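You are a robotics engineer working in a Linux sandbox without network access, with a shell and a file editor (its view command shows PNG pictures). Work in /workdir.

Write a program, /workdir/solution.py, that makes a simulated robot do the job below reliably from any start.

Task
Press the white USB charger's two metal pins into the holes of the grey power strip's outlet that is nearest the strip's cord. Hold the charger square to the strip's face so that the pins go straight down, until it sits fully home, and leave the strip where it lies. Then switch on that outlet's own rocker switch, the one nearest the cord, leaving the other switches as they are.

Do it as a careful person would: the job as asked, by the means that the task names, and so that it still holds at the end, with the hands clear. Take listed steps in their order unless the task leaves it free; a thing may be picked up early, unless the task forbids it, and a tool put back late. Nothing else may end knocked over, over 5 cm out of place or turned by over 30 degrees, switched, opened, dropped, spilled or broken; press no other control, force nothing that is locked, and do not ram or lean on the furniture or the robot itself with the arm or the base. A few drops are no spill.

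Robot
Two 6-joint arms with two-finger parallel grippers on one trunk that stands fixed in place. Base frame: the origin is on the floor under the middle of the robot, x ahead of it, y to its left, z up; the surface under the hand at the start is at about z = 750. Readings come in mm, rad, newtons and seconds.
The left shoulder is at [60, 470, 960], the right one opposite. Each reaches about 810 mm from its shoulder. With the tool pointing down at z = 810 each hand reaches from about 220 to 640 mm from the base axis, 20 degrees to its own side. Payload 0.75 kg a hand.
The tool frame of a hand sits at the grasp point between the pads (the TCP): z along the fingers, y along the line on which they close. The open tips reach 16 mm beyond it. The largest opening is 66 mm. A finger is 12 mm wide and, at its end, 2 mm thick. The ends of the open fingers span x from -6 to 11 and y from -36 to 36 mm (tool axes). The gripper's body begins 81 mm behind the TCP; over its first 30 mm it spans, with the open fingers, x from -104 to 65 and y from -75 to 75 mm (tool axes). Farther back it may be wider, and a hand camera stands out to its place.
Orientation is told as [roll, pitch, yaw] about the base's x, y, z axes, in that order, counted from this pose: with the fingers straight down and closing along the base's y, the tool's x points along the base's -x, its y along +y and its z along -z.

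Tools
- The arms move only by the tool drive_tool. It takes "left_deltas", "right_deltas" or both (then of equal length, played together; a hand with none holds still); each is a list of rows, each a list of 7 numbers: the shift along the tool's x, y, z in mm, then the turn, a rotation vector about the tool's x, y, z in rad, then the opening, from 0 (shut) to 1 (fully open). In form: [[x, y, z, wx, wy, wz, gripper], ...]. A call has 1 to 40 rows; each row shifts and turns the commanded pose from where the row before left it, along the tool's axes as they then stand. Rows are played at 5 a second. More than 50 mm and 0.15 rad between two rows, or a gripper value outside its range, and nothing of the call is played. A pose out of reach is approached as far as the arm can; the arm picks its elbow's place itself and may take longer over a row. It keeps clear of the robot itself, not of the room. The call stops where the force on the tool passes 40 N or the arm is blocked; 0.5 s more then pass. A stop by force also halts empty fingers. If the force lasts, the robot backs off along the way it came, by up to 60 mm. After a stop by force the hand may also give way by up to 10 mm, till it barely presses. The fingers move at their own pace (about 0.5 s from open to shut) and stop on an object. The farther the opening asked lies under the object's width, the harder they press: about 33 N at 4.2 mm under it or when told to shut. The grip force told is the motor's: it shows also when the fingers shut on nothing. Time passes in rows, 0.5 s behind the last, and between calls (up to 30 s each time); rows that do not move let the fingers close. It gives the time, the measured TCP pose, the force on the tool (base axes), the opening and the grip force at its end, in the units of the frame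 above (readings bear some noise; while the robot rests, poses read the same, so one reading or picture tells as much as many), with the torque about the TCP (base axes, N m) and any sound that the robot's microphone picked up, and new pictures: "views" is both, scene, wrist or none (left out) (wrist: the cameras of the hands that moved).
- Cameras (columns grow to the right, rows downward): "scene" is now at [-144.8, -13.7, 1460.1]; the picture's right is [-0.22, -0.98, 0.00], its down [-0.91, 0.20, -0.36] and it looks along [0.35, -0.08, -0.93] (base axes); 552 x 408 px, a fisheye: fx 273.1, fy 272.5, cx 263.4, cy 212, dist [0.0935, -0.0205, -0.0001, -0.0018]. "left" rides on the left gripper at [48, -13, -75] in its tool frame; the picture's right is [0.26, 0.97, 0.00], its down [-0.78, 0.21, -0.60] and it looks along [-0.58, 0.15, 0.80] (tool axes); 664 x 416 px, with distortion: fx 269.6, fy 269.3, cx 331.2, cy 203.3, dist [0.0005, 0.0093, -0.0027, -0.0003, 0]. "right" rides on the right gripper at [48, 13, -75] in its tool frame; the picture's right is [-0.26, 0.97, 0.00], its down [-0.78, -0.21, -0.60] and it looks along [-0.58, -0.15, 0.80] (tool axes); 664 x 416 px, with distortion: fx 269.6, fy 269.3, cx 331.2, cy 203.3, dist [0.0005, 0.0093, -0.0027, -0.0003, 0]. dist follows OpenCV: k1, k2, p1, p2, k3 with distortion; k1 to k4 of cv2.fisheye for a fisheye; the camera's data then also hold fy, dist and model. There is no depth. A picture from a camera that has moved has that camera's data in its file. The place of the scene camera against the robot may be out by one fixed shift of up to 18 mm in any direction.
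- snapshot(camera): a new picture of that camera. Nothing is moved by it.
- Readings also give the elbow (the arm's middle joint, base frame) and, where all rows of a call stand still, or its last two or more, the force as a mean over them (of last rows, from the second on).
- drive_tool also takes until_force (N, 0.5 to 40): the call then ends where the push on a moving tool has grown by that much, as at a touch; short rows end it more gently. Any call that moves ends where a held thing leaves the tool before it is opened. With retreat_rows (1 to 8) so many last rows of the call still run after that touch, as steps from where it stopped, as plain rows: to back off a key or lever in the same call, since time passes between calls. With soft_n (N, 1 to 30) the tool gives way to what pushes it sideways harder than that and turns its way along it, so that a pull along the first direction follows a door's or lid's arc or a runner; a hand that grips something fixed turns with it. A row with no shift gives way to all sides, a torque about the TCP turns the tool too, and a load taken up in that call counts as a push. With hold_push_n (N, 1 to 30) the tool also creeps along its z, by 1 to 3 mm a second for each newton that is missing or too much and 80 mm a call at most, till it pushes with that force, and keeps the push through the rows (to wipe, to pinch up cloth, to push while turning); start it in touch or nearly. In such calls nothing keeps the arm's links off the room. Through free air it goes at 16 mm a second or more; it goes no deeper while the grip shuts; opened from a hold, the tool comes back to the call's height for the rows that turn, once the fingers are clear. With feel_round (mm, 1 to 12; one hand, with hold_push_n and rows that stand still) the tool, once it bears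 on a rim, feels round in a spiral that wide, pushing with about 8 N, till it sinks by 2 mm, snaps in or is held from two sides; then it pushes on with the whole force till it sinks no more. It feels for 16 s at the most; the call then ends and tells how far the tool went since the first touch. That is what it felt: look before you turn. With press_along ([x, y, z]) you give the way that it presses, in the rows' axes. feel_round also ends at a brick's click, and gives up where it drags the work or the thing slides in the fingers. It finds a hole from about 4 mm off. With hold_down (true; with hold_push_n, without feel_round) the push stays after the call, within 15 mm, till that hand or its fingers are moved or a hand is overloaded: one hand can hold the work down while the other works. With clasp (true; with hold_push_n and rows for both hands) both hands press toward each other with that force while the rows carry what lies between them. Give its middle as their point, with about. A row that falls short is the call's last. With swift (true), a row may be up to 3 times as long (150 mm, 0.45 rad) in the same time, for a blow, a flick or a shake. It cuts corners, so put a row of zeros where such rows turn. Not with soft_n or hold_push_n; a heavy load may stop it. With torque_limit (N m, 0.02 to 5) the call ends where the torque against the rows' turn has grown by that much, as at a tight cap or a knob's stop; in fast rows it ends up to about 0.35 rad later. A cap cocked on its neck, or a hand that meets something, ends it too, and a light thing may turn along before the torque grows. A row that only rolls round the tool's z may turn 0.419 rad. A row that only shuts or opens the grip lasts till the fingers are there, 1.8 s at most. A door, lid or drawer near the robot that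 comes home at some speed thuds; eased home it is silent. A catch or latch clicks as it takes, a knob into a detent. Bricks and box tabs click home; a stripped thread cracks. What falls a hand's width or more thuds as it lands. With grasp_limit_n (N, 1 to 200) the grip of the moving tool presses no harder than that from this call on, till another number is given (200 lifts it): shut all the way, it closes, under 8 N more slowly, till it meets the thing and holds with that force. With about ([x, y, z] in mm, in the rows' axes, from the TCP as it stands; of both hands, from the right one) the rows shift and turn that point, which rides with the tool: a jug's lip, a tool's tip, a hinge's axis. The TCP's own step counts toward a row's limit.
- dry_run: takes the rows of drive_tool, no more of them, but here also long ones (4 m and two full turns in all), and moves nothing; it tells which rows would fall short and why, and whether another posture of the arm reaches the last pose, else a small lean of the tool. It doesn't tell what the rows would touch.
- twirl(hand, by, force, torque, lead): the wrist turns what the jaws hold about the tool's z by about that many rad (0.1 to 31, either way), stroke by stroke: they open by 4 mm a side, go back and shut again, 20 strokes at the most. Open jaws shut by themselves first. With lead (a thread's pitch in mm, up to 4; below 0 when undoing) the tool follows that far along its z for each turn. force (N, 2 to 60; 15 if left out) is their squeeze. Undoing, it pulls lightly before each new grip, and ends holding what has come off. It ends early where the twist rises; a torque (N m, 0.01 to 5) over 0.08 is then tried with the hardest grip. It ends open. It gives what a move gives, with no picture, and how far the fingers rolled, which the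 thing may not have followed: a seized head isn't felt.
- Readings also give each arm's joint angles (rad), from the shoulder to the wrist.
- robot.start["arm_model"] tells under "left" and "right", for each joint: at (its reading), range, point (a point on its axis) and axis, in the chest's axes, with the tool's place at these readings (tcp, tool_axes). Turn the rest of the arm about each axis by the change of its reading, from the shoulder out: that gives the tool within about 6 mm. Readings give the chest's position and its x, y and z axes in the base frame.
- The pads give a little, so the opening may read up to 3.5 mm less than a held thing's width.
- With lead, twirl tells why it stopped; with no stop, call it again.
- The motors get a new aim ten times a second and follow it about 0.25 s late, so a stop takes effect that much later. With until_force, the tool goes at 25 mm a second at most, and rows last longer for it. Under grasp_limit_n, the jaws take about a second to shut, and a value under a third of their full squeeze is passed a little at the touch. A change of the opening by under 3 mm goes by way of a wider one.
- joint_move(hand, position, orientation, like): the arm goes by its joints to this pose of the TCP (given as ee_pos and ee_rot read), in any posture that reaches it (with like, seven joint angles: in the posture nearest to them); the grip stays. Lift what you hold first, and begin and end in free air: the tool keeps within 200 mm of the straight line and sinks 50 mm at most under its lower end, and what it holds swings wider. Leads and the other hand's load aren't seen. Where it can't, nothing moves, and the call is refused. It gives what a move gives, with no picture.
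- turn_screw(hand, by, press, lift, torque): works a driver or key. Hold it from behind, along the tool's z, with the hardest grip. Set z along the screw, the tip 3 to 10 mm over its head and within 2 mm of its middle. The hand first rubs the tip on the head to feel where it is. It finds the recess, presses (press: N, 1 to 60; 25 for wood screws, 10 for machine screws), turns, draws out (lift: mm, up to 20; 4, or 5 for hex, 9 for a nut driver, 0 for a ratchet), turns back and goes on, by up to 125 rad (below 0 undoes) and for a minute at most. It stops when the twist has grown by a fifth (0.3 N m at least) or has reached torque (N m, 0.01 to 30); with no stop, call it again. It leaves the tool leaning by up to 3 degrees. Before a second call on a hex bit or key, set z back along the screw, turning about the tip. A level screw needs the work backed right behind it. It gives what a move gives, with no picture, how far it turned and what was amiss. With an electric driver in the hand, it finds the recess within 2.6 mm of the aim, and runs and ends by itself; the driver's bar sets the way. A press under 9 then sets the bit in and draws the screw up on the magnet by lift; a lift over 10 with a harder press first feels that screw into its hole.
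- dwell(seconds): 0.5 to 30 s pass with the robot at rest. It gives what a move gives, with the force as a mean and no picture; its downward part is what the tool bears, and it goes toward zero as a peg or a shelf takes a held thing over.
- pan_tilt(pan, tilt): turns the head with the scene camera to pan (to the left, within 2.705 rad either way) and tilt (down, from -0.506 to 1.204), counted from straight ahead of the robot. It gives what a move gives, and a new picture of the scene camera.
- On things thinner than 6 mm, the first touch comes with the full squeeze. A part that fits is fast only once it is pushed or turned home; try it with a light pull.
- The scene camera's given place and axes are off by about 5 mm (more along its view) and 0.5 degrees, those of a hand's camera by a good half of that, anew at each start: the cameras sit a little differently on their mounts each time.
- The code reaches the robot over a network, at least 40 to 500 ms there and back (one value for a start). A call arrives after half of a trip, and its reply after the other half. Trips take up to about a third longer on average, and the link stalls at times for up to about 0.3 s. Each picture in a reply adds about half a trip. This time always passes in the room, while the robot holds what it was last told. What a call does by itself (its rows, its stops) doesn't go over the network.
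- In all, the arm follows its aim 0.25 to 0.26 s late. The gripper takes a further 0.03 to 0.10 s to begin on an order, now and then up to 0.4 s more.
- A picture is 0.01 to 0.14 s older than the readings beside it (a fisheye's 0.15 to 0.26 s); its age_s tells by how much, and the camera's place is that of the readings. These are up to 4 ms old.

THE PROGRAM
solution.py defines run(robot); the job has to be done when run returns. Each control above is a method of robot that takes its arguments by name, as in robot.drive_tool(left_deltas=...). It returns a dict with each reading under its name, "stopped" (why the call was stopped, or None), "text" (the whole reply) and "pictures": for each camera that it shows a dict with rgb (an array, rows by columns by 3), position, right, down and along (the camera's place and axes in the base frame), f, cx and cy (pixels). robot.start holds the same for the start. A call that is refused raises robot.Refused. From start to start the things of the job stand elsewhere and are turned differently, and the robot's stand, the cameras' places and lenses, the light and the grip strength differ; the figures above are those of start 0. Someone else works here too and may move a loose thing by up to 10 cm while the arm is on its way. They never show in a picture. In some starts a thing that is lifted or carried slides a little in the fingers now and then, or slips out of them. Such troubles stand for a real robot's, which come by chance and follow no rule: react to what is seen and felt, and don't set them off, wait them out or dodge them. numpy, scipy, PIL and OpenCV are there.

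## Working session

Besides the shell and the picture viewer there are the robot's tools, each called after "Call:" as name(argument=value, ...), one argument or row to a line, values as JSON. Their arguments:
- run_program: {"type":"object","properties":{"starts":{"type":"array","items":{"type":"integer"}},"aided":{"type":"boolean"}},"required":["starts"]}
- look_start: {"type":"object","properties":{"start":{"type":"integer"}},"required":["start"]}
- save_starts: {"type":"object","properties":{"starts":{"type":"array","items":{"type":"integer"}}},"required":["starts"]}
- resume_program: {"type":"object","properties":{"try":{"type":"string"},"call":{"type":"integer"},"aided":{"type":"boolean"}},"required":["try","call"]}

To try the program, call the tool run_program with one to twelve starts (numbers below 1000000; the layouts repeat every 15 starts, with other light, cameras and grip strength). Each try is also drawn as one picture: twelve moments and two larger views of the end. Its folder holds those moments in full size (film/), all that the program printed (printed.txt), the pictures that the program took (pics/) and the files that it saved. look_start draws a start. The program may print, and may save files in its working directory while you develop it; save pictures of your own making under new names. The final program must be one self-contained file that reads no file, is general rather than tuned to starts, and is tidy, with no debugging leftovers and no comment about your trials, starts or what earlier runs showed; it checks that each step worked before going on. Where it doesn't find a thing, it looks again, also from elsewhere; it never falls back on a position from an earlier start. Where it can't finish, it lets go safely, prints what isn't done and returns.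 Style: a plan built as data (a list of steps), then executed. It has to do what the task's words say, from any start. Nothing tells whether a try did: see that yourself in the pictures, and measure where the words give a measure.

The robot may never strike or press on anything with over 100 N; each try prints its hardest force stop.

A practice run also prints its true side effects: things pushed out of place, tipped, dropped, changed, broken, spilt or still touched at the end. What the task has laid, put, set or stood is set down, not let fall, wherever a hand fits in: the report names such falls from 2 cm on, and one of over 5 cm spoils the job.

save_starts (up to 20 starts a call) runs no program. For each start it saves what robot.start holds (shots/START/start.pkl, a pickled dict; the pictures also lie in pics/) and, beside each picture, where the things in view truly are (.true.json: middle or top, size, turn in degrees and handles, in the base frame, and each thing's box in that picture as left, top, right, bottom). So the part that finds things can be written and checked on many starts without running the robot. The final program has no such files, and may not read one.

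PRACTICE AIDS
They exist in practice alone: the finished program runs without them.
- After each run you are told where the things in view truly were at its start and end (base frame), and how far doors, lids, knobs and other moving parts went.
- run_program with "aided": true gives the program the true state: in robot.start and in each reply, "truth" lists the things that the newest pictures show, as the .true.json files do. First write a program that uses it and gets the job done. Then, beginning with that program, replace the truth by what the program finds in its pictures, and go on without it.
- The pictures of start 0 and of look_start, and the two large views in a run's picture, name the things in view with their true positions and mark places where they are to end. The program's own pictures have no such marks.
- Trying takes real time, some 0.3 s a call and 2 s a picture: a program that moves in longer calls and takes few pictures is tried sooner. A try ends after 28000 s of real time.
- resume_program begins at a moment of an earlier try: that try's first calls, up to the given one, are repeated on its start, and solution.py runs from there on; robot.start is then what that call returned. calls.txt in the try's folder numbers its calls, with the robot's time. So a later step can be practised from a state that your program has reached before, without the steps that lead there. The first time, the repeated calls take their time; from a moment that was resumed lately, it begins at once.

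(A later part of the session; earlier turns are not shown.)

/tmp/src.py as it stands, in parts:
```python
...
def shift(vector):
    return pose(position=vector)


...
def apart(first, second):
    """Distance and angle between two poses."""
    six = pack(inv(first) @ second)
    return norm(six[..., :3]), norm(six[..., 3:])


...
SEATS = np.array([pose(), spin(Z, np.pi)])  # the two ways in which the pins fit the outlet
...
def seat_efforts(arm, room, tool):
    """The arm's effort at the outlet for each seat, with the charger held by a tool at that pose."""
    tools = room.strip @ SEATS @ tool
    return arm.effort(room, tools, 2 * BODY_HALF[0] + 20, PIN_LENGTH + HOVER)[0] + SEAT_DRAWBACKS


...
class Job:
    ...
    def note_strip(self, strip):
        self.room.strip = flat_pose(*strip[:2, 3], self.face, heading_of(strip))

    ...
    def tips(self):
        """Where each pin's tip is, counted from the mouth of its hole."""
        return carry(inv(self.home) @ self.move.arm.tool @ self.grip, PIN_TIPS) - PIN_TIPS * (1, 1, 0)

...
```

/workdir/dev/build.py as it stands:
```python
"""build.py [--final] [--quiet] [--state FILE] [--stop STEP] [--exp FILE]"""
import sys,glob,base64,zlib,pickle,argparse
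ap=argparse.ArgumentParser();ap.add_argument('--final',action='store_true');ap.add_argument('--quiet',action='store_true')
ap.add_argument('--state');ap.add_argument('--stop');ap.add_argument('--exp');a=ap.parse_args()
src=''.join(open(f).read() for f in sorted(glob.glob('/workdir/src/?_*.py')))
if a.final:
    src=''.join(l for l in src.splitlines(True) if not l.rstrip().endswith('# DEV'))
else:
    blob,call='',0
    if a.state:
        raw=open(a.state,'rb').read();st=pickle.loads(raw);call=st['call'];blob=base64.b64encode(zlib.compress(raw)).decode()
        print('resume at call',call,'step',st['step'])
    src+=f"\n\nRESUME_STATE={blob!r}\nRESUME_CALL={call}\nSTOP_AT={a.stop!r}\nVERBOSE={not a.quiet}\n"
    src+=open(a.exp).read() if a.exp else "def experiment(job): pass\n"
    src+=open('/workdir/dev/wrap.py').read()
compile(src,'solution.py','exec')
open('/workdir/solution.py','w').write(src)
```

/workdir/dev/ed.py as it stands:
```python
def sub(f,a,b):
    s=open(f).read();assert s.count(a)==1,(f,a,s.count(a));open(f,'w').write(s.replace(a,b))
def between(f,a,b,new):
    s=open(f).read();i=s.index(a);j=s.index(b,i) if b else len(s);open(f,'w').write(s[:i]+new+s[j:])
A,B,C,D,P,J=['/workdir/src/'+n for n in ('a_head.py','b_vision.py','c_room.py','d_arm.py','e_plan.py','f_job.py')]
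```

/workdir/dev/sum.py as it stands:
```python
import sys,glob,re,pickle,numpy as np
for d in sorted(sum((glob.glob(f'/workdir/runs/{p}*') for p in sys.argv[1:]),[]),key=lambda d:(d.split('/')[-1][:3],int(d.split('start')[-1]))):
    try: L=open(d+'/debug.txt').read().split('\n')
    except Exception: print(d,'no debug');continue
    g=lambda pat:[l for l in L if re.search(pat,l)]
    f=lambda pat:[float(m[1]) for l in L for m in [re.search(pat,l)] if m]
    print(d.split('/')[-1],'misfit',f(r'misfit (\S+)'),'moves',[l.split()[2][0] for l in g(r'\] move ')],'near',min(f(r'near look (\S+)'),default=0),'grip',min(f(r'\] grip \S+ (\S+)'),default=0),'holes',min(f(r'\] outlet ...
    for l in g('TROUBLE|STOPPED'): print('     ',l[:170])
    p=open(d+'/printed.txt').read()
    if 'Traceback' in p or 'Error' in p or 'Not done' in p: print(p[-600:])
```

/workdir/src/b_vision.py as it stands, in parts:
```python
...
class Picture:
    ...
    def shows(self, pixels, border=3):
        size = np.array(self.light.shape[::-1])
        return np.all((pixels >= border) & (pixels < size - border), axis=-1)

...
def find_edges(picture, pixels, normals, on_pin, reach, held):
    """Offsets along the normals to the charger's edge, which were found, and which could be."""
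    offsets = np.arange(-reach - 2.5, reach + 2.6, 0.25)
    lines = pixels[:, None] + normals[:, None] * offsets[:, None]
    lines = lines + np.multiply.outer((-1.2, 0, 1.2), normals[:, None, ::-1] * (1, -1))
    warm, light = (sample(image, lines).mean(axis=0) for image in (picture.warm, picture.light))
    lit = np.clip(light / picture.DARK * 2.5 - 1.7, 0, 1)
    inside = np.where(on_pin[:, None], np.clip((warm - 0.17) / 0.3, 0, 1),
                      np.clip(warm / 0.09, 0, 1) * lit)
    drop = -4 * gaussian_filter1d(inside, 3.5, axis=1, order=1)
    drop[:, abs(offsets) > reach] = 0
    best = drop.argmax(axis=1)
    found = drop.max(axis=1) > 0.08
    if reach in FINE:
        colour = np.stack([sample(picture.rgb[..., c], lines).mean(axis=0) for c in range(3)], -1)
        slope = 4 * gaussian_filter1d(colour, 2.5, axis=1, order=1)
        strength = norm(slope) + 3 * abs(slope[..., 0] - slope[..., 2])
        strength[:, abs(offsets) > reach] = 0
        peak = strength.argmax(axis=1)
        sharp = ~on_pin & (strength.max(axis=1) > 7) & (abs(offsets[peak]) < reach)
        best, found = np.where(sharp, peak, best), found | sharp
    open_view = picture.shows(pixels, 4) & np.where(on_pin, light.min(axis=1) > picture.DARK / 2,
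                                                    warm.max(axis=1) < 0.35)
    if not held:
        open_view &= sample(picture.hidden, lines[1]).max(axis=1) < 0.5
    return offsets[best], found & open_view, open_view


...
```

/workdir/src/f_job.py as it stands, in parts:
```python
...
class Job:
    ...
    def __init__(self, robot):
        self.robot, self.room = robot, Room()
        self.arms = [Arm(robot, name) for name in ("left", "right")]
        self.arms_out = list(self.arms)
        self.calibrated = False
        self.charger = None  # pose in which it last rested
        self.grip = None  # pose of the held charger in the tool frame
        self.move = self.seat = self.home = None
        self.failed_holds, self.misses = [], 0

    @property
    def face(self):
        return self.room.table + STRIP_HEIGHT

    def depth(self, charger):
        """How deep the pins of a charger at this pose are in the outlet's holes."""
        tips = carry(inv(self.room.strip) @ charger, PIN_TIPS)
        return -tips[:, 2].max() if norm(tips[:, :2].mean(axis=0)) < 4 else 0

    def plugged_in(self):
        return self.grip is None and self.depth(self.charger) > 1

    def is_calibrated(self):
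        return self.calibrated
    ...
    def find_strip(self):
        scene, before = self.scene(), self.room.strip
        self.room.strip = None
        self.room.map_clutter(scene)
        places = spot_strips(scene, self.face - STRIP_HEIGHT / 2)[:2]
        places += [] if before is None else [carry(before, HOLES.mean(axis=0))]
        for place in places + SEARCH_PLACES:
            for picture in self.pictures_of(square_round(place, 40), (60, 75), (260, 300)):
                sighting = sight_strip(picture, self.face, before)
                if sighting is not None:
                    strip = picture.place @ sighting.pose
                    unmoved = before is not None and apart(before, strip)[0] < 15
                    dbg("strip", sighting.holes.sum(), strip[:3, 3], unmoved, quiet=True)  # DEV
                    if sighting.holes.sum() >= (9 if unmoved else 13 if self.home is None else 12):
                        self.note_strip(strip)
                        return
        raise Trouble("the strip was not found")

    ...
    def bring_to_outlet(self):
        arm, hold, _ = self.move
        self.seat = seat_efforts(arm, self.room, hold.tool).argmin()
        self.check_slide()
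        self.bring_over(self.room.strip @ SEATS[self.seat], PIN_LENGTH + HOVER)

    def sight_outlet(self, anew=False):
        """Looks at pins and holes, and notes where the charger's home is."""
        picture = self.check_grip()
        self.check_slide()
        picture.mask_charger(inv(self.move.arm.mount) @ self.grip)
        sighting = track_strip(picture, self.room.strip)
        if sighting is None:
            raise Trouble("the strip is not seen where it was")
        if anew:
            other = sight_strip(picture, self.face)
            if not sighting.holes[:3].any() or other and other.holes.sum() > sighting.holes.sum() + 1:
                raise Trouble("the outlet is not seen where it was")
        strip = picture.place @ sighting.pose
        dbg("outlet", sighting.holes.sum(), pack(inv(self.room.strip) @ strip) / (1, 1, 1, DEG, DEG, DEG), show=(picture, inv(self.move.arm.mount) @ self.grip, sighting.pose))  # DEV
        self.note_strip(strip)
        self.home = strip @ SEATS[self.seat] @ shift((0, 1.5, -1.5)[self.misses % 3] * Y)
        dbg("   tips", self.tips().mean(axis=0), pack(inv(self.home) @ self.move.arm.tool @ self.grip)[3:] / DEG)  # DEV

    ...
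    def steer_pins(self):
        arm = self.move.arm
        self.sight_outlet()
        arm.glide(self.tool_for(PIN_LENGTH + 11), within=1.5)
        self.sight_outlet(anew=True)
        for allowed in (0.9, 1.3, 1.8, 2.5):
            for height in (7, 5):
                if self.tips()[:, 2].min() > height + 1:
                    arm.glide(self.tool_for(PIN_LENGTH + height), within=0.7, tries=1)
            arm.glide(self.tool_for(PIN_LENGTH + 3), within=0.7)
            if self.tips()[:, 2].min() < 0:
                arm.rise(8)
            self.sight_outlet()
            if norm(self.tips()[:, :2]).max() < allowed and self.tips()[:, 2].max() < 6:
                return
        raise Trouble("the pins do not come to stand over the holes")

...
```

```bash
cd /workdir; python3 - <<'E'
exec(open('dev/ed.py').read())
sub(B,'''    open_view = picture.shows(pixels, 4) & np.where(on_pin, light.min(axis=1) > picture.DARK / 2,
                                                    warm.max(axis=1) < 0.35)
''','''        found &= ~on_pin | (light.min(axis=1) > picture.DARK / 2)  # on black, pins look too large
    open_view = picture.shows(pixels, 4) & (on_pin | (warm.max(axis=1) < 0.35))
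''')
sub(J,'''        self.move = self.seat = self.home = None
''','''        self.move = self.seat = None
        self.outlet = None  # the strip's pose as the plugging hand sees it
''')
sub(J,'''    def depth(self, charger):''','''    @property
    def home(self):
        """Where the charger is steered to; after a miss, a little to either side."""
        return self.outlet @ SEATS[self.seat] @ shift((0, 1.5, -1.5)[self.misses % 3] * Y)

    def depth(self, charger):''')
sub(J,"13 if self.home is None else 12","13 if self.seat is None else 12")
sub(J,'''        self.seat = seat_efforts(arm, self.room, hold.tool).argmin()
''','''        self.seat, self.outlet = seat_efforts(arm, self.room, hold.tool).argmin(), self.room.strip
''')
sub(J,'''        self.note_strip(strip)
        self.home = strip @ SEATS[self.seat] @ shift((0, 1.5, -1.5)[self.misses % 3] * Y)
''','''        if sighting.holes[:2].all() or apart(self.outlet, strip)[0] > 1.5:
            self.outlet = strip
            self.note_strip(strip)
''')
sub(J,"and notes where the charger's home is.","and notes where the outlet is.")
sub(J,"allowed and self.tips()[:, 2].max() < 6:","allowed and self.tips()[:, 2].max() < 5 + 1.5 * allowed:")
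E
python3 dev/t22.py | grep -v "h -"; python3 dev/t15.py 2>&1 | tail -20; cat dev/t15.py
```

```text
none 012_start17 110
012_start19 284 h 3.0 dtip [-0.01  0.08 -0.01] dstrip [ 0.27 -0.93 -0.19] 8 0.95
012_start19 286 h 2.3 dtip [ 0.   -0.03 -0.  ] dstrip [-0.25  0.83  0.34] 7 0.94
012_start23 121 h 0.7 dtip [ 0.06  0.71 -2.07] dstrip [-0.14  0.14  0.09] 9 0.8
none 012_start25 128
none 012_start26 128
none 012_start27 133
012_start29 110 h 3.0 dtip [ 0.04  0.2  -0.03] dstrip [-0.07 -0.67  0.33] 8 0.94
013_start26 118 h 1.8 dtip [-0.01  0.06 -0.01] dstrip [ 0.45 -0.8  -0.45] 9 0.86
013_start26 121 h 2.8 dtip [ 0.   -0.1   0.01] dstrip [-0.52  1.05  0.4 ] 9 1.0
61 [0.03 0.14 0.02 0.21 0.36 0.22 8.34] [ 0.12  0.71  0.17  0.59  1.05  0.45 12.76]
follow_charger 78 true [0.77 0.86 0.9  0.96] false [0.28 0.38 0.54 0.75] moved [0.14 0.86 1.11]
     [('start27', 72, 0.77, 1.0), ('start19', 114, 0.84, 0.88), ('start23', 87, 0.85, 1.0), ('start23', 91, 0.86, 1.0), ('start16', 57, 0.86, 0.83)]
check_grip 152 true [0.76 0.81 0.85 0.89] false [0.21 0.28 0.36 0.65] moved [0.02 0.21 1.04]
     [('start23', 101, 0.76, 1.0), ('start23', 139, 0.77, 0.0), ('_start0', 89, 0.78, 0.96), ('start25', 62, 0.78, 1.0), ('start28', 69, 0.79, 0.99)]
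inspect 34 true [0.86 0.87 0.91 0.95] false [0.29 0.36 0.41 0.53] moved [0.23 0.88 1.39]
     [('start23', 173, 0.86, 0.0), ('start26', 235, 0.87, 0.0), ('_start0', 122, 0.87, 0.0), ('start23', 153, 0.88, 0.0), ('start26', 218, 0.89, 0.0)]
poke 14 true [0.93 0.95 0.96 0.98] false [0.19 0.28 0.3  0.32] moved [0.32 0.9  1.06]
     [('start25', 422, 0.93, 0.0), ('start29', 146, 0.96, 0.0), ('start28', 111, 0.96, 0.0), ('start29', 218, 0.96, 0.0), ('start21', 130, 0.96, 0.0)]
find_charger 3 true [0.97 0.97 0.97 0.97] false [0.16 0.29 0.35 0.38] moved [0.1  0.31 0.33]
     [('start27', 144, 0.97, 0.0), ('start29', 209, 0.97, 0.0), ('start25', 412, 0.98, 0.0)]
exec(open('/workdir/dev/t_vision.py').read())
C=[c for c in cases(fn=('refit_charger','sight_plugged')) if c['result'][1]>0.77 or (c['run']=='012_start16' and c['result'][2]>0.9) or (c['run']=='012_start29' and c['caller']=='inspect')]
rng=np.random.default_rng(0)
R={}
for c in C:
    p=pic(c);T=c['result'][0];held=c['caller']=='check_grip'
    pins=c['caller'] in('check_grip','follow_charger')
    if held: slack=(6,6,6,.2,.1,.1)
    elif pins: slack=resting_slack((c['place']@T)[2,:3],.02,2.)
    else: slack=(.5,.5,5,.02,.02,.01)
    m=fit_charger(p,T,slack,held,pins,FINE)
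    F=[]
    for k in range(3):
        d=unit(rng.normal(size=3))*14;d[2]*=.3
        G=shift(d)@T@shift(BODY_MIDDLE)@turn(unit(rng.normal(size=3))*.4)@shift(-BODY_MIDDLE)
        F.append(fit_charger(p,G,slack,held,pins,FINE).body)
    R.setdefault(c['caller'],[]).append((m.body,m.pins,max(F),apart(T@shift(BODY_MIDDLE),m.pose@shift(BODY_MIDDLE))[0],c['run'],c['call']))
for k,v in R.items():
    a=np.array([x[:4] for x in v])
    print(k,len(v),'true',np.percentile(a[:,0],(0,5,20,50)),'false',np.percentile(a[:,2],(50,80,95,100)),'moved',np.percentile(a[:,3],(50,95,100)))
    print('    ',[(x[4][-7:],x[5],round(float(x[0]),2),round(float(x[1]),2)) for x in sorted(v)[:5]])
```

```bash
cd /workdir; python3 dev/build.py --quiet
```

```text
(no output)
```

Call:
run_program(
  starts=[30,31,33,34,35,37,40,44],
  aided=true,
)

```text
start 30: the program ran to its end; ended at 618 s after 256 calls; force stops 0; side effects: none; picture: runs/014_start30/film.png
truly, at the start (base frame, mm): USB charger middle [539.0, -43.0, 769.0], turned -163.0 degrees; power strip middle [368.0, 40.0, 766.0], turned 135.0 degrees; fifth outlet switch middle [325.0, -29.0, 784.0], turned to -11.0 degrees (shut -11.0, open 11.0); second outlet switch middle [416.0, 63.0, 784.0], turned to 11.0 degrees (shut -11.0, open 11.0); third outlet switch middle [386.0, 32.0, 784.0], turned to -11.0 degrees (shut -11.0, open 11.0); first outlet switch middle [446.0, 94.0, 784.0], turned to 11.0 degrees (shut -11.0, open 11.0); sealer outlet switch middle [356.0, 2.0, 784.0], turned to 11.0 degrees (shut -11.0, open 11.0); sticky label middle [469.0, -263.0, 752.0], turned -59.0 degrees; backing paper middle [469.0, -263.0, 750.0], turned -59.0 degrees; blue marker pen middle [597.0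, -238.0, 822.0], turned -57.0 degrees; mix label middle [585.0, 270.0, 750.0], turned -78.0 degrees; backing paper middle [585.0, 270.0, 750.0], turned -78.0 degrees; mesh pen holder middle [570.0, -266.0, 796.0], turned -86.0 degrees; tart label middle [635.0, 285.0, 750.0], turned -98.0 degrees; backing paper middle [635.0, 285.0, 750.0], turned -98.0 degrees
truly, at the end (base frame, mm): USB charger middle [304.0, -7.0, 797.0], turned 137.0 degrees; power strip middle [368.0, 40.0, 766.0], turned 135.0 degrees; fifth outlet switch middle [325.0, -28.0, 784.0], turned to 11.0 degrees (shut -11.0, open 11.0); pillow biscuit middle [409.0, -479.0, 755.0], turned -69.0 degrees; chocolate tart middle [453.0, -482.0, 756.0], turned -72.0 degrees; chocolate tart middle [460.0, -532.0, 766.0], turned -33.0 degrees; biscuit bag middle [507.0, -499.0, 755.0]; sticky label middle [469.0, -263.0, 752.0], turned -59.0 degrees; backing paper middle [469.0, -263.0, 750.0], turned -59.0 degrees; tongs middle [600.0, 475.0, 765.0], turned -84.0 degrees; mesh pen holder middle [570.0, -266.0, 796.0], turned -86.0 degrees; blue marker pen middle [597.0, -238.0, 822.0], turned -57.0 degrees; mix label middle [585.0, 270.0, 750.0], turned -78.0 degrees; blue marker cap middle [597.0, -254.0, 768.0], turned -57.0 degrees
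truly, parts that move: fifth outlet switch turns from -11 (shut) to 11 (open) degrees: -11 at the start, -11 to 11 on the way, 11 at the end; second outlet switch turns from -11 (shut) to 11 (open) degrees: 11 at the start, 11 to 11 on the way, 11 at the end; third outlet switch turns from -11 (shut) to 11 (open) degrees: -11 at the start, -11 to -11 on the way, -11 at the end; first outlet switch turns from -11 (shut) to 11 (open) degrees: 11 at the start, 11 to 11 on the way, 11 at the end; sealer outlet switch turns from -11 (shut) to 11 (open) degrees: 11 at the start, 11 to 11 on the way, 11 at the end; kitchen scale tare button slides from 0 (shut) to 2 (open) mm: -0 at the start, -0 to -0 on the way, -0 at the end
bring it to the outlet: the charger has slid too far in the fingers
bring it to the outlet: the charger has slid too far in the fingers
steer the pins over the holes: the charger has slid too far in the fingers
calls 256 cpu 38

start 31: the program ran to its end; ended at 414 s after 182 calls; force stops 0; side effects: none; picture: runs/014_start31/film.png
truly, at the start (base frame, mm): USB charger middle [362.0, -120.0, 769.0], turned 85.0 degrees; power strip middle [416.0, -54.0, 766.0], turned 88.0 degrees; fifth outlet switch middle [337.0, -69.0, 784.0], turned to -11.0 degrees (shut -11.0, open 11.0); sealer outlet switch middle [380.0, -71.0, 784.0], turned to 11.0 degrees (shut -11.0, open 11.0); third outlet switch middle [423.0, -72.0, 784.0], turned to -11.0 degrees (shut -11.0, open 11.0); second outlet switch middle [466.0, -74.0, 784.0], turned to 11.0 degrees (shut -11.0, open 11.0); blue marker pen middle [547.0, -238.0, 822.0], turned -57.0 degrees; first outlet switch middle [509.0, -75.0, 784.0], turned to 11.0 degrees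 (shut -11.0, open 11.0); mesh pen holder middle [520.0, -266.0, 796.0], turned -86.0 degrees; sticky label middle [419.0, -263.0, 752.0], turned -59.0 degrees; backing paper middle [419.0, -263.0, 750.0], turned -59.0 degrees; blue marker cap middle [547.0, -254.0, 768.0], turned -57.0 degrees; pillow biscuit middle [390.0, -484.0, 767.0], turned 23.0 degrees; chocolate tart middle [403.0, -482.0, 756.0], turned -72.0 degrees; pillow biscuit middle [359.0, -479.0, 755.0], turned -69.0 degrees; pillow biscuit middle [377.0, -485.0, 755.0], turned 16.0 degrees
truly, at the end (base frame, mm): USB charger middle [338.0, -40.0, 796.0], turned 88.0 degrees; power strip middle [417.0, -55.0, 766.0], turned 88.0 degrees; pillow biscuit middle [390.0, -484.0, 767.0], turned 23.0 degrees; pillow biscuit middle [359.0, -479.0, 755.0], turned -69.0 degrees; pillow biscuit middle [384.0, -506.0, 765.0], turned 32.0 degrees; pillow biscuit middle [377.0, -485.0, 755.0], turned 16.0 degrees; pillow biscuit middle [382.0, -500.0, 755.0], turned 27.0 degrees; pillow biscuit middle [384.0, -517.0, 755.0], turned -3.0 degrees; chocolate tart middle [403.0, -482.0, 756.0], turned -72.0 degrees; chocolate tart middle [410.0, -532.0, 766.0], turned -33.0 degrees; pillow biscuit middle [404.0, -510.0, 755.0], turned 20.0 degrees; pillow biscuit middle [399.0, -536.0, 755.0], turned -68.0 degrees; pillow biscuit middle [421.0, -505.0, 755.0], turned -2.0 degrees; pillow biscuit middle [393.0, -556.0, 755.0], turned -102.0 degrees; pillow biscuit middle [437.0, -496.0, 755.0], turned -52.0 degrees; pillow biscuit middle [434.0, -520.0, 755.0], turned -60.0 degrees
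truly, parts that move: fifth outlet switch turns from -11 (shut) to 11 (open) degrees: -11 at the start, -11 to 11 on the way, 11 at the end; sealer outlet switch turns from -11 (shut) to 11 (open) degrees: 11 at the start, 11 to 11 on the way, 11 at the end; third outlet switch turns from -11 (shut) to 11 (open) degrees: -11 at the start, -11 to -11 on the way, -11 at the end; second outlet switch turns from -11 (shut) to 11 (open) degrees: 11 at the start, 11 to 11 on the way, 11 at the end; first outlet switch turns from -11 (shut) to 11 (open) degrees: 11 at the start, 11 to 11 on the way, 11 at the end; sealer arm turns from 0 (shut) to 70 (open) degrees: -0 at the start, -0 to -0 on the way, -0 at the end; kitchen scale tare button slides from 0 (shut) to 2 (open) mm: -0 at the start, -0 to -0 on the way, -0 at the end
lay the charger handy: no clear way for the right arm
calls 182 cpu 44

start 33: the program ran to its end; ended at 333 s after 158 calls; force stops 0; side effects: none; picture: runs/014_start33/film.png
truly, at the start (base frame, mm): USB charger middle [510.0, -94.0, 769.0], turned -143.0 degrees; power strip middle [445.0, 134.0, 766.0], turned 70.0 degrees; fifth outlet switch middle [364.0, 145.0, 784.0], turned to -11.0 degrees (shut -11.0, open 11.0); mix label middle [585.0, 320.0, 750.0], turned -78.0 degrees; backing paper middle [585.0, 320.0, 750.0], turned -78.0 degrees; sticky label middle [469.0, -213.0, 752.0], turned -59.0 degrees; backing paper middle [469.0, -213.0, 750.0], turned -59.0 degrees; tart label middle [635.0, 335.0, 750.0], turned -98.0 degrees; backing paper middle [635.0, 335.0, 750.0], turned -98.0 degrees; blue marker pen middle [597.0, -188.0, 822.0], turned -57.0 degrees; sealer outlet switch middle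 [405.0, 130.0, 784.0], turned to 11.0 degrees (shut -11.0, open 11.0); third outlet switch middle [445.0, 115.0, 784.0], turned to -11.0 degrees (shut -11.0, open 11.0); tongs middle [600.0, 525.0, 765.0], turned -84.0 degrees; mesh pen holder middle [570.0, -216.0, 796.0], turned -86.0 degrees; second outlet switch middle [486.0, 100.0, 784.0], turned to 11.0 degrees (shut -11.0, open 11.0); first outlet switch middle [526.0, 85.0, 784.0], turned to 11.0 degrees (shut -11.0, open 11.0)
truly, at the end (base frame, mm): USB charger middle [375.0, 172.0, 797.0], turned 70.0 degrees; power strip middle [445.0, 134.0, 766.0], turned 70.0 degrees; fifth outlet switch middle [365.0, 144.0, 784.0], turned to 11.0 degrees (shut -11.0, open 11.0); pillow biscuit middle [409.0, -429.0, 755.0], turned -69.0 degrees; pillow biscuit middle [434.0, -456.0, 765.0], turned 32.0 degrees; pillow biscuit middle [440.0, -434.0, 767.0], turned 23.0 degrees; pillow biscuit middle [427.0, -435.0, 755.0], turned 16.0 degrees; pillow biscuit middle [432.0, -450.0, 755.0], turned 27.0 degrees; pillow biscuit middle [434.0, -467.0, 755.0], turned -3.0 degrees; chocolate tart middle [460.0, -482.0, 766.0], turned -33.0 degrees; chocolate tart middle [454.0, -432.0, 756.0], turned -72.0 degrees; pillow biscuit middle [449.0, -486.0, 755.0], turned -68.0 degrees; pillow biscuit middle [454.0, -460.0, 755.0], turned 20.0 degrees; pillow biscuit middle [444.0, -506.0, 755.0], turned -102.0 degrees; pillow biscuit middle [471.0, -455.0, 755.0], turned -2.0 degrees; pillow biscuit middle [484.0, -470.0, 755.0], turned -60.0 degrees
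truly, parts that move: fifth outlet switch turns from -11 (shut) to 11 (open) degrees: -11 at the start, -11 to 11 on the way, 11 at the end; sealer outlet switch turns from -11 (shut) to 11 (open) degrees: 11 at the start, 11 to 11 on the way, 11 at the end; third outlet switch turns from -11 (shut) to 11 (open) degrees: -11 at the start, -11 to -11 on the way, -11 at the end; second outlet switch turns from -11 (shut) to 11 (open) degrees: 11 at the start, 11 to 11 on the way, 11 at the end; first outlet switch turns from -11 (shut) to 11 (open) degrees: 11 at the start, 11 to 11 on the way, 11 at the end; kitchen scale tare button slides from 0 (shut) to 2 (open) mm: -0 at the start, -0 to -0 on the way, -0 at the end; sealer arm turns from 0 (shut) to 70 (open) degrees: -0 at the start, -0 to -0 on the way, -0 at the end
calls 158 cpu 25

start 34: the program ran to its end; ended at 503 s after 204 calls; force stops 0; side effects: none; picture: runs/014_start34/film.png
truly, at the start (base frame, mm): USB charger middle [500.0, -36.0, 769.0], turned 6.0 degrees; power strip middle [428.0, 98.0, 766.0], turned 73.0 degrees; fifth outlet switch middle [347.0, 104.0, 784.0], turned to -11.0 degrees (shut -11.0, open 11.0); sealer outlet switch middle [388.0, 91.0, 784.0], turned to 11.0 degrees (shut -11.0, open 11.0); third outlet switch middle [429.0, 79.0, 784.0], turned to -11.0 degrees (shut -11.0, open 11.0); second outlet switch middle [471.0, 66.0, 784.0], turned to 11.0 degrees (shut -11.0, open 11.0); mix label middle [485.0, 370.0, 750.0], turned -78.0 degrees; backing paper middle [485.0, 370.0, 750.0], turned -78.0 degrees; blue marker pen middle [497.0, -138.0, 822.0], turned -57.0 degrees; sticky label middle [369.0, -163.0, 752.0], turned -59.0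 degrees; backing paper middle [369.0, -163.0, 750.0], turned -59.0 degrees; tart label middle [535.0, 385.0, 750.0], turned -98.0 degrees; mesh pen holder middle [470.0, -166.0, 796.0], turned -86.0 degrees; blue marker cap middle [497.0, -154.0, 768.0], turned -57.0 degrees; kitchen scale tare button middle [643.0, 389.0, 769.0], slid to -0.0 (shut 0.0, open 2.0); pillow biscuit middle [340.0, -384.0, 767.0], turned 23.0 degrees
truly, at the end (base frame, mm): USB charger middle [356.0, 132.0, 797.0], turned 73.0 degrees; power strip middle [428.0, 97.0, 766.0], turned 73.0 degrees; fifth outlet switch middle [347.0, 103.0, 784.0], turned to 11.0 degrees (shut -11.0, open 11.0); pillow biscuit middle [334.0, -406.0, 765.0], turned 32.0 degrees; chocolate tart middle [360.0, -432.0, 766.0], turned -33.0 degrees; pillow biscuit middle [340.0, -384.0, 767.0], turned 23.0 degrees; pillow biscuit middle [344.0, -456.0, 755.0], turned -102.0 degrees; pillow biscuit middle [334.0, -417.0, 755.0], turned -3.0 degrees; pillow biscuit middle [349.0, -436.0, 755.0], turned -68.0 degrees; pillow biscuit middle [332.0, -400.0, 755.0], turned 27.0 degrees; pillow biscuit middle [354.0, -410.0, 755.0], turned 20.0 degrees; pillow biscuit middle [327.0, -385.0, 755.0], turned 16.0 degrees; pillow biscuit middle [309.0, -379.0, 755.0], turned -69.0 degrees; chocolate tart middle [354.0, -382.0, 756.0], turned -72.0 degrees; pillow biscuit middle [372.0, -405.0, 755.0], turned -2.0 degrees; pillow biscuit middle [384.0, -420.0, 755.0], turned -60.0 degrees
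truly, parts that move: fifth outlet switch turns from -11 (shut) to 11 (open) degrees: -11 at the start, -11 to 11 on the way, 11 at the end; sealer outlet switch turns from -11 (shut) to 11 (open) degrees: 11 at the start, 11 to 11 on the way, 11 at the end; third outlet switch turns from -11 (shut) to 11 (open) degrees: -11 at the start, -11 to -11 on the way, -11 at the end; second outlet switch turns from -11 (shut) to 11 (open) degrees: 11 at the start, 11 to 11 on the way, 11 at the end; kitchen scale tare button slides from 0 (shut) to 2 (open) mm: -0 at the start, -0 to -0 on the way, -0 at the end; first outlet switch turns from -11 (shut) to 11 (open) degrees: 11 at the start, 11 to 11 on the way, 11 at the end; sealer arm turns from 0 (shut) to 70 (open) degrees: -0 at the start, -0 to -0 on the way, -0 at the end
steer the pins over the holes: the charger has slid too far in the fingers
calls 204 cpu 35

start 35: the program ran to its end; ended at 375 s after 168 calls; force stops 0; side effects: none; picture: runs/014_start35/film.png
truly, at the start (base frame, mm): USB charger middle [404.0, -115.0, 769.0], turned -27.0 degrees; power strip middle [440.0, 91.0, 766.0], turned 108.0 degrees; fifth outlet switch middle [370.0, 49.0, 784.0], turned to -11.0 degrees (shut -11.0, open 11.0); sealer outlet switch middle [411.0, 63.0, 784.0], turned to 11.0 degrees (shut -11.0, open 11.0); third outlet switch middle [452.0, 76.0, 784.0], turned to -11.0 degrees (shut -11.0, open 11.0); second outlet switch middle [493.0, 90.0, 784.0], turned to 11.0 degrees (shut -11.0, open 11.0); first outlet switch middle [534.0, 103.0, 784.0], turned to 11.0 degrees (shut -11.0, open 11.0); sticky label middle [469.0, -213.0, 752.0], turned -59.0 degrees; backing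 paper middle [469.0, -213.0, 750.0], turned -59.0 degrees; blue marker pen middle [597.0, -188.0, 822.0], turned -57.0 degrees; mesh pen holder middle [570.0, -216.0, 796.0], turned -86.0 degrees; blue marker cap middle [597.0, -204.0, 768.0], turned -57.0 degrees; mix label middle [585.0, 320.0, 750.0], turned -78.0 degrees; pillow biscuit middle [409.0, -429.0, 755.0], turned -69.0 degrees; pillow biscuit middle [440.0, -434.0, 767.0], turned 23.0 degrees; pillow biscuit middle [427.0, -435.0, 755.0], turned 16.0 degrees
truly, at the end (base frame, mm): USB charger middle [357.0, 76.0, 797.0], turned 108.0 degrees; power strip middle [436.0, 89.0, 766.0], turned 108.0 degrees; fifth outlet switch middle [366.0, 48.0, 784.0], turned to 11.0 degrees (shut -11.0, open 11.0); pillow biscuit middle [409.0, -429.0, 755.0], turned -69.0 degrees; pillow biscuit middle [427.0, -435.0, 755.0], turned 16.0 degrees; chocolate tart middle [460.0, -482.0, 766.0], turned -33.0 degrees; chocolate tart middle [454.0, -432.0, 756.0], turned -72.0 degrees; biscuit bag middle [507.0, -449.0, 755.0]; tongs middle [600.0, 526.0, 765.0], turned -84.0 degrees; sticky label middle [469.0, -213.0, 752.0], turned -59.0 degrees; backing paper middle [469.0, -213.0, 750.0], turned -59.0 degrees; mix label middle [585.0, 320.0, 750.0], turned -78.0 degrees; sealer arm middle [622.0, -703.0, 920.0], turned to -0.0 degrees (shut 0.0, open 70.0); mesh pen holder middle [570.0, -216.0, 796.0], turned -86.0 degrees; tart label middle [635.0, 335.0, 750.0], turned -98.0 degrees
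truly, parts that move: fifth outlet switch turns from -11 (shut) to 11 (open) degrees: -11 at the start, -11 to 11 on the way, 11 at the end; sealer outlet switch turns from -11 (shut) to 11 (open) degrees: 11 at the start, 11 to 11 on the way, 11 at the end; third outlet switch turns from -11 (shut) to 11 (open) degrees: -11 at the start, -11 to -11 on the way, -11 at the end; second outlet switch turns from -11 (shut) to 11 (open) degrees: 11 at the start, 11 to 11 on the way, 11 at the end; first outlet switch turns from -11 (shut) to 11 (open) degrees: 11 at the start, 11 to 11 on the way, 11 at the end; kitchen scale tare button slides from 0 (shut) to 2 (open) mm: -0 at the start, -0 to -0 on the way, -0 at the end; sealer arm turns from 0 (shut) to 70 (open) degrees: -0 at the start, -0 to -0 on the way, -0 at the end
calls 168 cpu 26

start 37: the program ran to its end; ended at 497 s after 220 calls; force stops 0; side effects: none; picture: runs/014_start37/film.png
truly, at the start (base frame, mm): USB charger middle [368.0, -25.0, 769.0], turned 137.0 degrees; power strip middle [382.0, 106.0, 766.0], turned 115.0 degrees; fifth outlet switch middle [318.0, 56.0, 784.0], turned to -11.0 degrees (shut -11.0, open 11.0); blue marker pen middle [497.0, -188.0, 822.0], turned -57.0 degrees; sticky label middle [369.0, -213.0, 752.0], turned -59.0 degrees; backing paper middle [369.0, -213.0, 750.0], turned -59.0 degrees; third outlet switch middle [396.0, 93.0, 784.0], turned to -11.0 degrees (shut -11.0, open 11.0); mesh pen holder middle [470.0, -216.0, 796.0], turned -86.0 degrees; second outlet switch middle [435.0, 111.0, 784.0], turned to 11.0 degrees (shut -11.0, open 11.0); sealer outlet switch middle [357.0, 74.0, 784.0], turned to 11.0 degrees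 (shut -11.0, open 11.0); first outlet switch middle [474.0, 129.0, 784.0], turned to 11.0 degrees (shut -11.0, open 11.0); blue marker cap middle [497.0, -204.0, 768.0], turned -57.0 degrees; mix label middle [485.0, 320.0, 750.0], turned -78.0 degrees; backing paper middle [485.0, 320.0, 750.0], turned -78.0 degrees; tart label middle [535.0, 335.0, 750.0], turned -98.0 degrees; backing paper middle [535.0, 335.0, 750.0], turned -98.0 degrees
truly, at the end (base frame, mm): USB charger middle [311.0, 88.0, 797.0], turned 108.0 degrees; power strip middle [389.0, 100.0, 766.0], turned 107.0 degrees; fifth outlet switch middle [319.0, 59.0, 784.0], turned to 11.0 degrees (shut -11.0, open 11.0); pillow biscuit middle [340.0, -434.0, 767.0], turned 23.0 degrees; pillow biscuit middle [334.0, -456.0, 765.0], turned 32.0 degrees; chocolate tart middle [360.0, -482.0, 766.0], turned -33.0 degrees; pillow biscuit middle [309.0, -429.0, 755.0], turned -69.0 degrees; pillow biscuit middle [327.0, -435.0, 755.0], turned 16.0 degrees; pillow biscuit middle [332.0, -450.0, 755.0], turned 27.0 degrees; pillow biscuit middle [334.0, -467.0, 755.0], turned -3.0 degrees; chocolate tart middle [354.0, -432.0, 756.0], turned -72.0 degrees; pillow biscuit middle [354.0, -460.0, 755.0], turned 20.0 degrees; pillow biscuit middle [349.0, -486.0, 755.0], turned -68.0 degrees; pillow biscuit middle [344.0, -506.0, 755.0], turned -102.0 degrees; pillow biscuit middle [371.0, -455.0, 755.0], turned -2.0 degrees; pillow biscuit middle [384.0, -470.0, 755.0], turned -60.0 degrees
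truly, parts that move: fifth outlet switch turns from -11 (shut) to 11 (open) degrees: -11 at the start, -11 to 11 on the way, 11 at the end; third outlet switch turns from -11 (shut) to 11 (open) degrees: -11 at the start, -11 to -11 on the way, -11 at the end; second outlet switch turns from -11 (shut) to 11 (open) degrees: 11 at the start, 11 to 11 on the way, 11 at the end; sealer outlet switch turns from -11 (shut) to 11 (open) degrees: 11 at the start, 11 to 11 on the way, 11 at the end; first outlet switch turns from -11 (shut) to 11 (open) degrees: 11 at the start, 11 to 11 on the way, 11 at the end; kitchen scale tare button slides from 0 (shut) to 2 (open) mm: -0 at the start, -0 to -0 on the way, -0 at the end; sealer arm turns from 0 (shut) to 70 (open) degrees: -0 at the start, -0 to -0 on the way, -0 at the end
set the pins into the holes: the pins did not find the holes
steer the pins over the holes: the strip is not seen where it was
calls 220 cpu 23

start 40: the program ran to its end; ended at 413 s after 160 calls; force stops 0; side effects: none; picture: runs/014_start40/film.png
truly, at the start (base frame, mm): USB charger middle [478.0, -128.0, 769.0], turned -62.0 degrees; power strip middle [369.0, 33.0, 766.0], turned 102.0 degrees; fifth outlet switch middle [295.0, -1.0, 784.0], turned to -11.0 degrees (shut -11.0, open 11.0); sealer outlet switch middle [338.0, 8.0, 784.0], turned to 11.0 degrees (shut -11.0, open 11.0); third outlet switch middle [380.0, 17.0, 784.0], turned to -11.0 degrees (shut -11.0, open 11.0); second outlet switch middle [422.0, 26.0, 784.0], turned to 11.0 degrees (shut -11.0, open 11.0); first outlet switch middle [464.0, 35.0, 784.0], turned to 11.0 degrees (shut -11.0, open 11.0); sticky label middle [469.0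, -213.0, 752.0], turned -59.0 degrees; backing paper middle [469.0, -213.0, 750.0], turned -59.0 degrees; blue marker pen middle [597.0, -188.0, 822.0], turned -57.0 degrees; mesh pen holder middle [570.0, -216.0, 796.0], turned -86.0 degrees; blue marker cap middle [597.0, -204.0, 768.0], turned -57.0 degrees; pillow biscuit middle [409.0, -429.0, 755.0], turned -69.0 degrees; pillow biscuit middle [440.0, -434.0, 767.0], turned 23.0 degrees; pillow biscuit middle [427.0, -435.0, 755.0], turned 16.0 degrees; chocolate tart middle [454.0, -432.0, 756.0], turned -72.0 degrees
truly, at the end (base frame, mm): USB charger middle [292.0, 30.0, 797.0], turned 104.0 degrees; power strip middle [371.0, 35.0, 766.0], turned 102.0 degrees; fifth outlet switch middle [298.0, 1.0, 784.0], turned to 11.0 degrees (shut -11.0, open 11.0); pillow biscuit middle [409.0, -429.0, 755.0], turned -69.0 degrees; pillow biscuit middle [427.0, -435.0, 755.0], turned 16.0 degrees; chocolate tart middle [460.0, -482.0, 766.0], turned -33.0 degrees; chocolate tart middle [454.0, -432.0, 756.0], turned -72.0 degrees; biscuit bag middle [507.0, -449.0, 755.0]; sticky label middle [469.0, -213.0, 752.0], turned -59.0 degrees; backing paper middle [469.0, -213.0, 750.0], turned -59.0 degrees; tongs middle [600.0, 525.0, 765.0], turned -84.0 degrees; mix label middle [585.0, 320.0, 750.0], turned -78.0 degrees; sealer arm middle [622.0, -703.0, 920.0], turned to -0.0 degrees (shut 0.0, open 70.0); mesh pen holder middle [570.0, -216.0, 796.0], turned -86.0 degrees
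truly, parts that move: fifth outlet switch turns from -11 (shut) to 11 (open) degrees: -11 at the start, -11 to 11 on the way, 11 at the end; sealer outlet switch turns from -11 (shut) to 11 (open) degrees: 11 at the start, 11 to 11 on the way, 11 at the end; third outlet switch turns from -11 (shut) to 11 (open) degrees: -11 at the start, -11 to -11 on the way, -11 at the end; second outlet switch turns from -11 (shut) to 11 (open) degrees: 11 at the start, 11 to 11 on the way, 11 at the end; first outlet switch turns from -11 (shut) to 11 (open) degrees: 11 at the start, 11 to 11 on the way, 11 at the end; sealer arm turns from 0 (shut) to 70 (open) degrees: -0 at the start, -0 to -0 on the way, -0 at the end
calls 160 cpu 28

start 44: the program ran to its end; ended at 574 s after 212 calls; force stops 0; side effects: none; picture: runs/014_start44/film.png
truly, at the start (base frame, mm): USB charger middle [535.0, -41.0, 769.0], turned -38.0 degrees; power strip middle [315.0, 94.0, 766.0], turned 142.0 degrees; first outlet switch middle [386.0, 156.0, 784.0], turned to 11.0 degrees (shut -11.0, open 11.0); blue marker pen middle [547.0, -188.0, 822.0], turned -57.0 degrees; second outlet switch middle [360.0, 123.0, 784.0], turned to 11.0 degrees (shut -11.0, open 11.0); sticky label middle [419.0, -213.0, 752.0], turned -59.0 degrees; backing paper middle [419.0, -213.0, 750.0], turned -59.0 degrees; third outlet switch middle [333.0, 88.0, 784.0], turned to -11.0 degrees (shut -11.0, open 11.0); mesh pen holder middle [520.0, -216.0, 796.0], turned -86.0 degrees; blue marker cap middle [547.0, -204.0, 768.0], turned -57.0 degrees; mix label middle [535.0, 320.0, 750.0], turned -78.0 degrees; backing paper middle [535.0, 320.0, 750.0], turned -78.0 degrees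; pillow biscuit middle [390.0, -434.0, 767.0], turned 23.0 degrees; pillow biscuit middle [359.0, -429.0, 755.0], turned -69.0 degrees; tart label middle [585.0, 335.0, 750.0], turned -98.0 degrees; backing paper middle [585.0, 335.0, 750.0], turned -98.0 degrees
truly, at the end (base frame, mm): USB charger middle [425.0, -19.0, 769.0], turned 91.0 degrees; power strip middle [315.0, 94.0, 766.0], turned 142.0 degrees; fifth outlet switch middle [281.0, 20.0, 784.0], turned to -11.0 degrees (shut -11.0, open 11.0); sealer outlet switch middle [307.0, 55.0, 784.0], turned to 11.0 degrees (shut -11.0, open 11.0); third outlet switch middle [333.0, 88.0, 784.0], turned to -11.0 degrees (shut -11.0, open 11.0); second outlet switch middle [360.0, 123.0, 784.0], turned to 11.0 degrees (shut -11.0, open 11.0); first outlet switch middle [386.0, 156.0, 784.0], turned to 11.0 degrees (shut -11.0, open 11.0); blue marker pen middle [547.0, -188.0, 822.0], turned -57.0 degrees; sticky label middle [419.0, -213.0, 752.0], turned -59.0 degrees; mesh pen holder middle [520.0, -216.0, 796.0], turned -86.0 degrees; blue marker cap middle [547.0, -204.0, 768.0], turned -57.0 degrees; mix label middle [535.0, 320.0, 750.0], turned -78.0 degrees; backing paper middle [535.0, 320.0, 750.0], turned -78.0 degrees; tongs middle [550.0, 525.0, 765.0], turned -84.0 degrees; tart label middle [585.0, 335.0, 750.0], turned -98.0 degrees; backing paper middle [585.0, 335.0, 750.0], turned -98.0 degrees
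truly, parts that move: first outlet switch turns from -11 (shut) to 11 (open) degrees: 11 at the start, 11 to 11 on the way, 11 at the end; second outlet switch turns from -11 (shut) to 11 (open) degrees: 11 at the start, 11 to 11 on the way, 11 at the end; third outlet switch turns from -11 (shut) to 11 (open) degrees: -11 at the start, -11 to -11 on the way, -11 at the end; fifth outlet switch turns from -11 (shut) to 11 (open) degrees: -11 at the start, -11 to -11 on the way, -11 at the end; sealer outlet switch turns from -11 (shut) to 11 (open) degrees: 11 at the start, 11 to 11 on the way, 11 at the end; sealer arm turns from 0 (shut) to 70 (open) degrees: -0 at the start, -0 to -0 on the way, -0 at the end
take the charger: no clear way for the right arm
take the charger: no clear way for the right arm
take the charger: no clear way for the right arm
take the charger: no clear way for the right arm
take the charger: no clear way for the right arm
take the charger: no clear way for the right arm
take the charger: no clear way for the right arm
bring it to the outlet: no clear way for the right arm
find the strip: no clear way for the right arm
find the strip: no clear way for the right arm
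find the strip: no clear way for the right arm
find the strip: no clear way for the right arm
find the strip: no clear way for the right arm
find the strip: no clear way for the right arm
Not done: find the strip; calibrate the arms; find the charger; lay the charger handy; take the charger; bring it to the outlet; steer the pins over the holes; set the pins into the holes; press the charger in; see that it sits fully home; switch the outlet on; withdraw the hands
calls 212 cpu 90
```

```bash
cd /workdir; python3 dev/sum.py 014; grep -v "glide\|travel\|  way\|press \|sighted" runs/014_start44/debug.txt | cut -c1-220 | head -90
```

```text
014_start30 misfit [1.82] moves ['r', 'r', 'r', 'r'] near 0.82 grip 0.76 holes 5.0 looks 3 pokes 1 pre [0.99] insp [('0.84', '0.05'), ('0.88', '0.09')]
      [64] TROUBLE the charger has slid too far in the fingers
      [107] TROUBLE the charger has slid too far in the fingers
      [150] TROUBLE the charger has slid too far in the fingers
014_start31 misfit [1.7] moves ['r', 'r', 'l'] near 0.85 grip 0.76 holes 8.0 looks 3 pokes 1 pre [0.97] insp [('0.96', '-0.16'), ('0.93', '-0.28')]
      [62] TROUBLE no clear way for the right arm
014_start33 misfit [1.44] moves ['r', 'l'] near 0.89 grip 0.89 holes 9.0 looks 4 pokes 1 pre [1.0] insp [('0.87', '-0.52'), ('0.94', '-0.04')]
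014_start34 misfit [1.1] moves ['r', 'l', 'l'] near 0.87 grip 0.67 holes 9.0 looks 3 pokes 1 pre [0.97] insp [('1.00', '-0.36'), ('0.99', '-0.34')]
      [103] TROUBLE the charger has slid too far in the fingers
014_start35 misfit [0.98] moves ['r', 'l'] near 0.92 grip 0.86 holes 9.0 looks 3 pokes 1 pre [0.66] insp [('0.94', '-0.29'), ('0.86', '-0.37')]
014_start37 misfit [1.29] moves ['l', 'l'] near 0.89 grip 0.55 holes 9.0 looks 8 pokes 1 pre [0.99] insp [('0.98', '0.24'), ('0.94', '0.07')]
      [97] TROUBLE the pins did not find the holes
      [98] TROUBLE the strip is not seen where it was
014_start40 misfit [1.93] moves ['r', 'l'] near 0.96 grip 0.62 holes 9.0 looks 3 pokes 1 pre [0.97] insp [('0.98', '0.22'), ('0.98', '0.18')]
014_start44 misfit [0.95] moves ['l', 'r', 'r', 'r', 'r', 'r', 'r', 'r', 'r'] near 0.9 grip 0.86 holes 0 looks 0 pokes 0 pre [] insp []
      [83] TROUBLE no clear way for the right arm
      [98] TROUBLE no clear way for the right arm
      [113] TROUBLE no clear way for the right arm
      [128] TROUBLE no clear way for the right arm
      [143] TROUBLE no clear way for the right arm
      [158] TROUBLE no clear way for the right arm
      [173] TROUBLE no clear way for the right arm
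      [199] TROUBLE no clear way for the right arm
      [212] TROUBLE no clear way for the right arm
      [212] TROUBLE no clear way for the right arm
      [212] TROUBLE no clear way for the right arm
      [212] TROUBLE no clear way for the right arm
      [212] TROUBLE no clear way for the right arm
      [212] TROUBLE no clear way for the right arm
y for the right arm
find the strip: no clear way for the right arm
find the strip: no clear way for the right arm
find the strip: no clear way for the right arm
find the strip: no clear way for the right arm
find the strip: no clear way for the right arm
find the strip: no clear way for the right arm
Not done: find the strip; calibrate the arms; find the charger; lay the charger handy; take the charger; bring it to the outlet; steer the pins over the holes; set the pins into the holes; press the charger in; see that it sits fully home; switch the outlet on; withdraw the hands
calls 212 cpu 90

[0] == find the strip
[9] strip 15 [238.64  56.71 786.7 ] False
[9] == calibrate the arms
[41] calibrated 12 misfit 0.95 strip [251.31  41.58 782.91] 51.51
[41] left [ 1.15 -0.09  0.35 -1.56 -2.02  6.95] [-0.92 -2.69  1.4   0.12  0.02 -0.12]
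[41] right [-0.07  0.26 -0.43 -1.07  1.72  1.15] [ 2.12  1.25  0.81 -0.18  0.29  0.2 ]
[41] == find the charger
[48] charger [541.04 -49.62 767.99] up [-0.    1.   -0.02] pins [-0.78  0.63  0.02] scene [546.01 -32.1  768.91]
[48] == lay the charger handy
[48] move left [ 0.54 -0.44 -0.72] 58.00 0.00 (array([420.  , -30.  , 768.89]), array([ 0.,  1., -0.]))
[56] near look 0.97 0.93 [-1.32  1.05 -1.38 -0.13 -0.35  0.26]
[59] near look 0.90 1.00 [-0.08 -0.46 -0.17 -0.29  0.24 -0.15]
[63] grip 31.00 0.87 0.65 [ 0.15 -1.43 -1.23 -0.08 -0.72  0.3 ]
[65] grip 31.00 0.87 0.62 [ 0.21 -1.57 -0.97 -0.29 -0.48  0.35]
[82] charger [421.52 -30.91 769.57] up [-0.01  1.    0.01] pins [ 0.    1.   -0.01] scene [431.68  -8.14 768.91]
[82] move right [-0.01  0.63 -0.77] 58.00 0.07 None
[82] == take the charger
[83] TROUBLE no clear way for the right arm
[83] == find the strip
[90] strip 15 [251.56  41.92 782.62] True
[90] == calibrate the arms
[90] == find the charger
[97] charger [421.32 -30.88 769.36] up [-0.    1.    0.01] pins [-0.    1.   -0.01] scene [432.12  -8.41 768.91]
[97] == lay the charger handy
[97] move right [-0.    0.57 -0.82] 58.00 0.62 None
[97] == take the charger
[98] TROUBLE no clear way for the right arm
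[98] == find the strip
[105] strip 15 [251.29  41.74 782.66] True
[105] == calibrate the arms
[105] == find the charger
[112] charger [421.55 -30.71 769.27] up [-0.  1. -0.] pins [-0.  1.  0.] scene [430.24 -12.07 768.91]
[112] == lay the charger handy
[112] move right [-0.    0.64 -0.76] 58.00 0.78 None
[112] == take the charger
[113] TROUBLE no clear way for the right arm
[113] == find the strip
[120] strip 15 [251.11  41.83 782.65] True
[120] == calibrate the arms
[120] == find the charger
[127] charger [421.41 -30.65 768.96] up [-0.  1.  0.] pins [ 0.  1. -0.] scene [428.86 -14.77 768.91]
[127] == lay the charger handy
[127] move right [-0.    0.7  -0.71] 58.00 0.80 None
[127] == take the charger
[128] TROUBLE no clear way for the right arm
[128] == find the strip
[135] strip 15 [251.31  42.02 782.38] True
[135] == calibrate the arms
[135] == find the charger
[142] charger [421.15 -30.68 769.18] up [-0.01  1.    0.  ] pins [-0.  1. -0.] scene [429.2  -14.71 768.91]
[142] == lay the charger handy
[142] move right [-0.01  0.57 -0.82] 58.00 1.43 None
[142] == take the charger
[143] TROUBLE no clear way for the right arm
[143] == find the strip
[150] strip 15 [251.57  41.73 782.66] True
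[150] == calibrate the arms
[150] == find the charger
[157] charger [421.38 -30.65 769.14] up [-0.01  1.    0.01] pins [ 0.    1.   -0.01] scene [432.25 -15.26 768.91]
[157] == lay the charger handy
[157] move right [-0.    0.64 -0.77] 58.00 1.72 None
[157] == take the charger
[158] TROUBLE no clear way for the right arm
[158] == find the strip
[165] strip 15 [251.46  42.06 782.44] True
[165] == calibrate the arms
[165] == find the charger
[172] charger [421.31 -30.77 769.64] up [-0.    1.    0.01] pins [ 0.    1.   -0.01] scene [435.98  -7.95 768.91]
[172] == lay the charger handy
[172] move right [ 0.    0.7  -0.72] 58.00 1.61 None
[172] == take the charger
[173] TROUBLE no clear way for the right arm
[173] == find the strip
[180] strip 15 [251.4   41.74 782.48] True
[180] == calibrate the arms
[180] == find the charger
[187] charger [421.33 -30.79 769.45] up [-0.  1.  0.] pins [ 0.  1. -0.] scene [428.7  -16.63 768.91]
[187] == lay the charger handy
[187] move right [-0.    0.57 -0.82] 58.00 2.24 None
[187] == take the charger
[191] near look 0.95 1.00 [-0.09 -0.41  0.42 -0.67  0.77 -0.5 ]
[194] near look 0.97 1.00 [ 0.11  0.17 -0.07  0.09 -0.1  -0.56]
[199] grip 31.00 0.86 1.00 [ 0.09  0.27 -0.58  0.69 -0.55  0.21]
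[199] == bring it to the outlet
[199] TROUBLE no clear way for the right arm
[199] == find the strip
[203] grip 31.00 0.88 1.00 [ 0.09  0.24 -0.58  0.55 -0.5  -0.21]
[212] TROUBLE no clear way for the right arm
[212] == find the strip
[212] TROUBLE no clear way for the right arm
```

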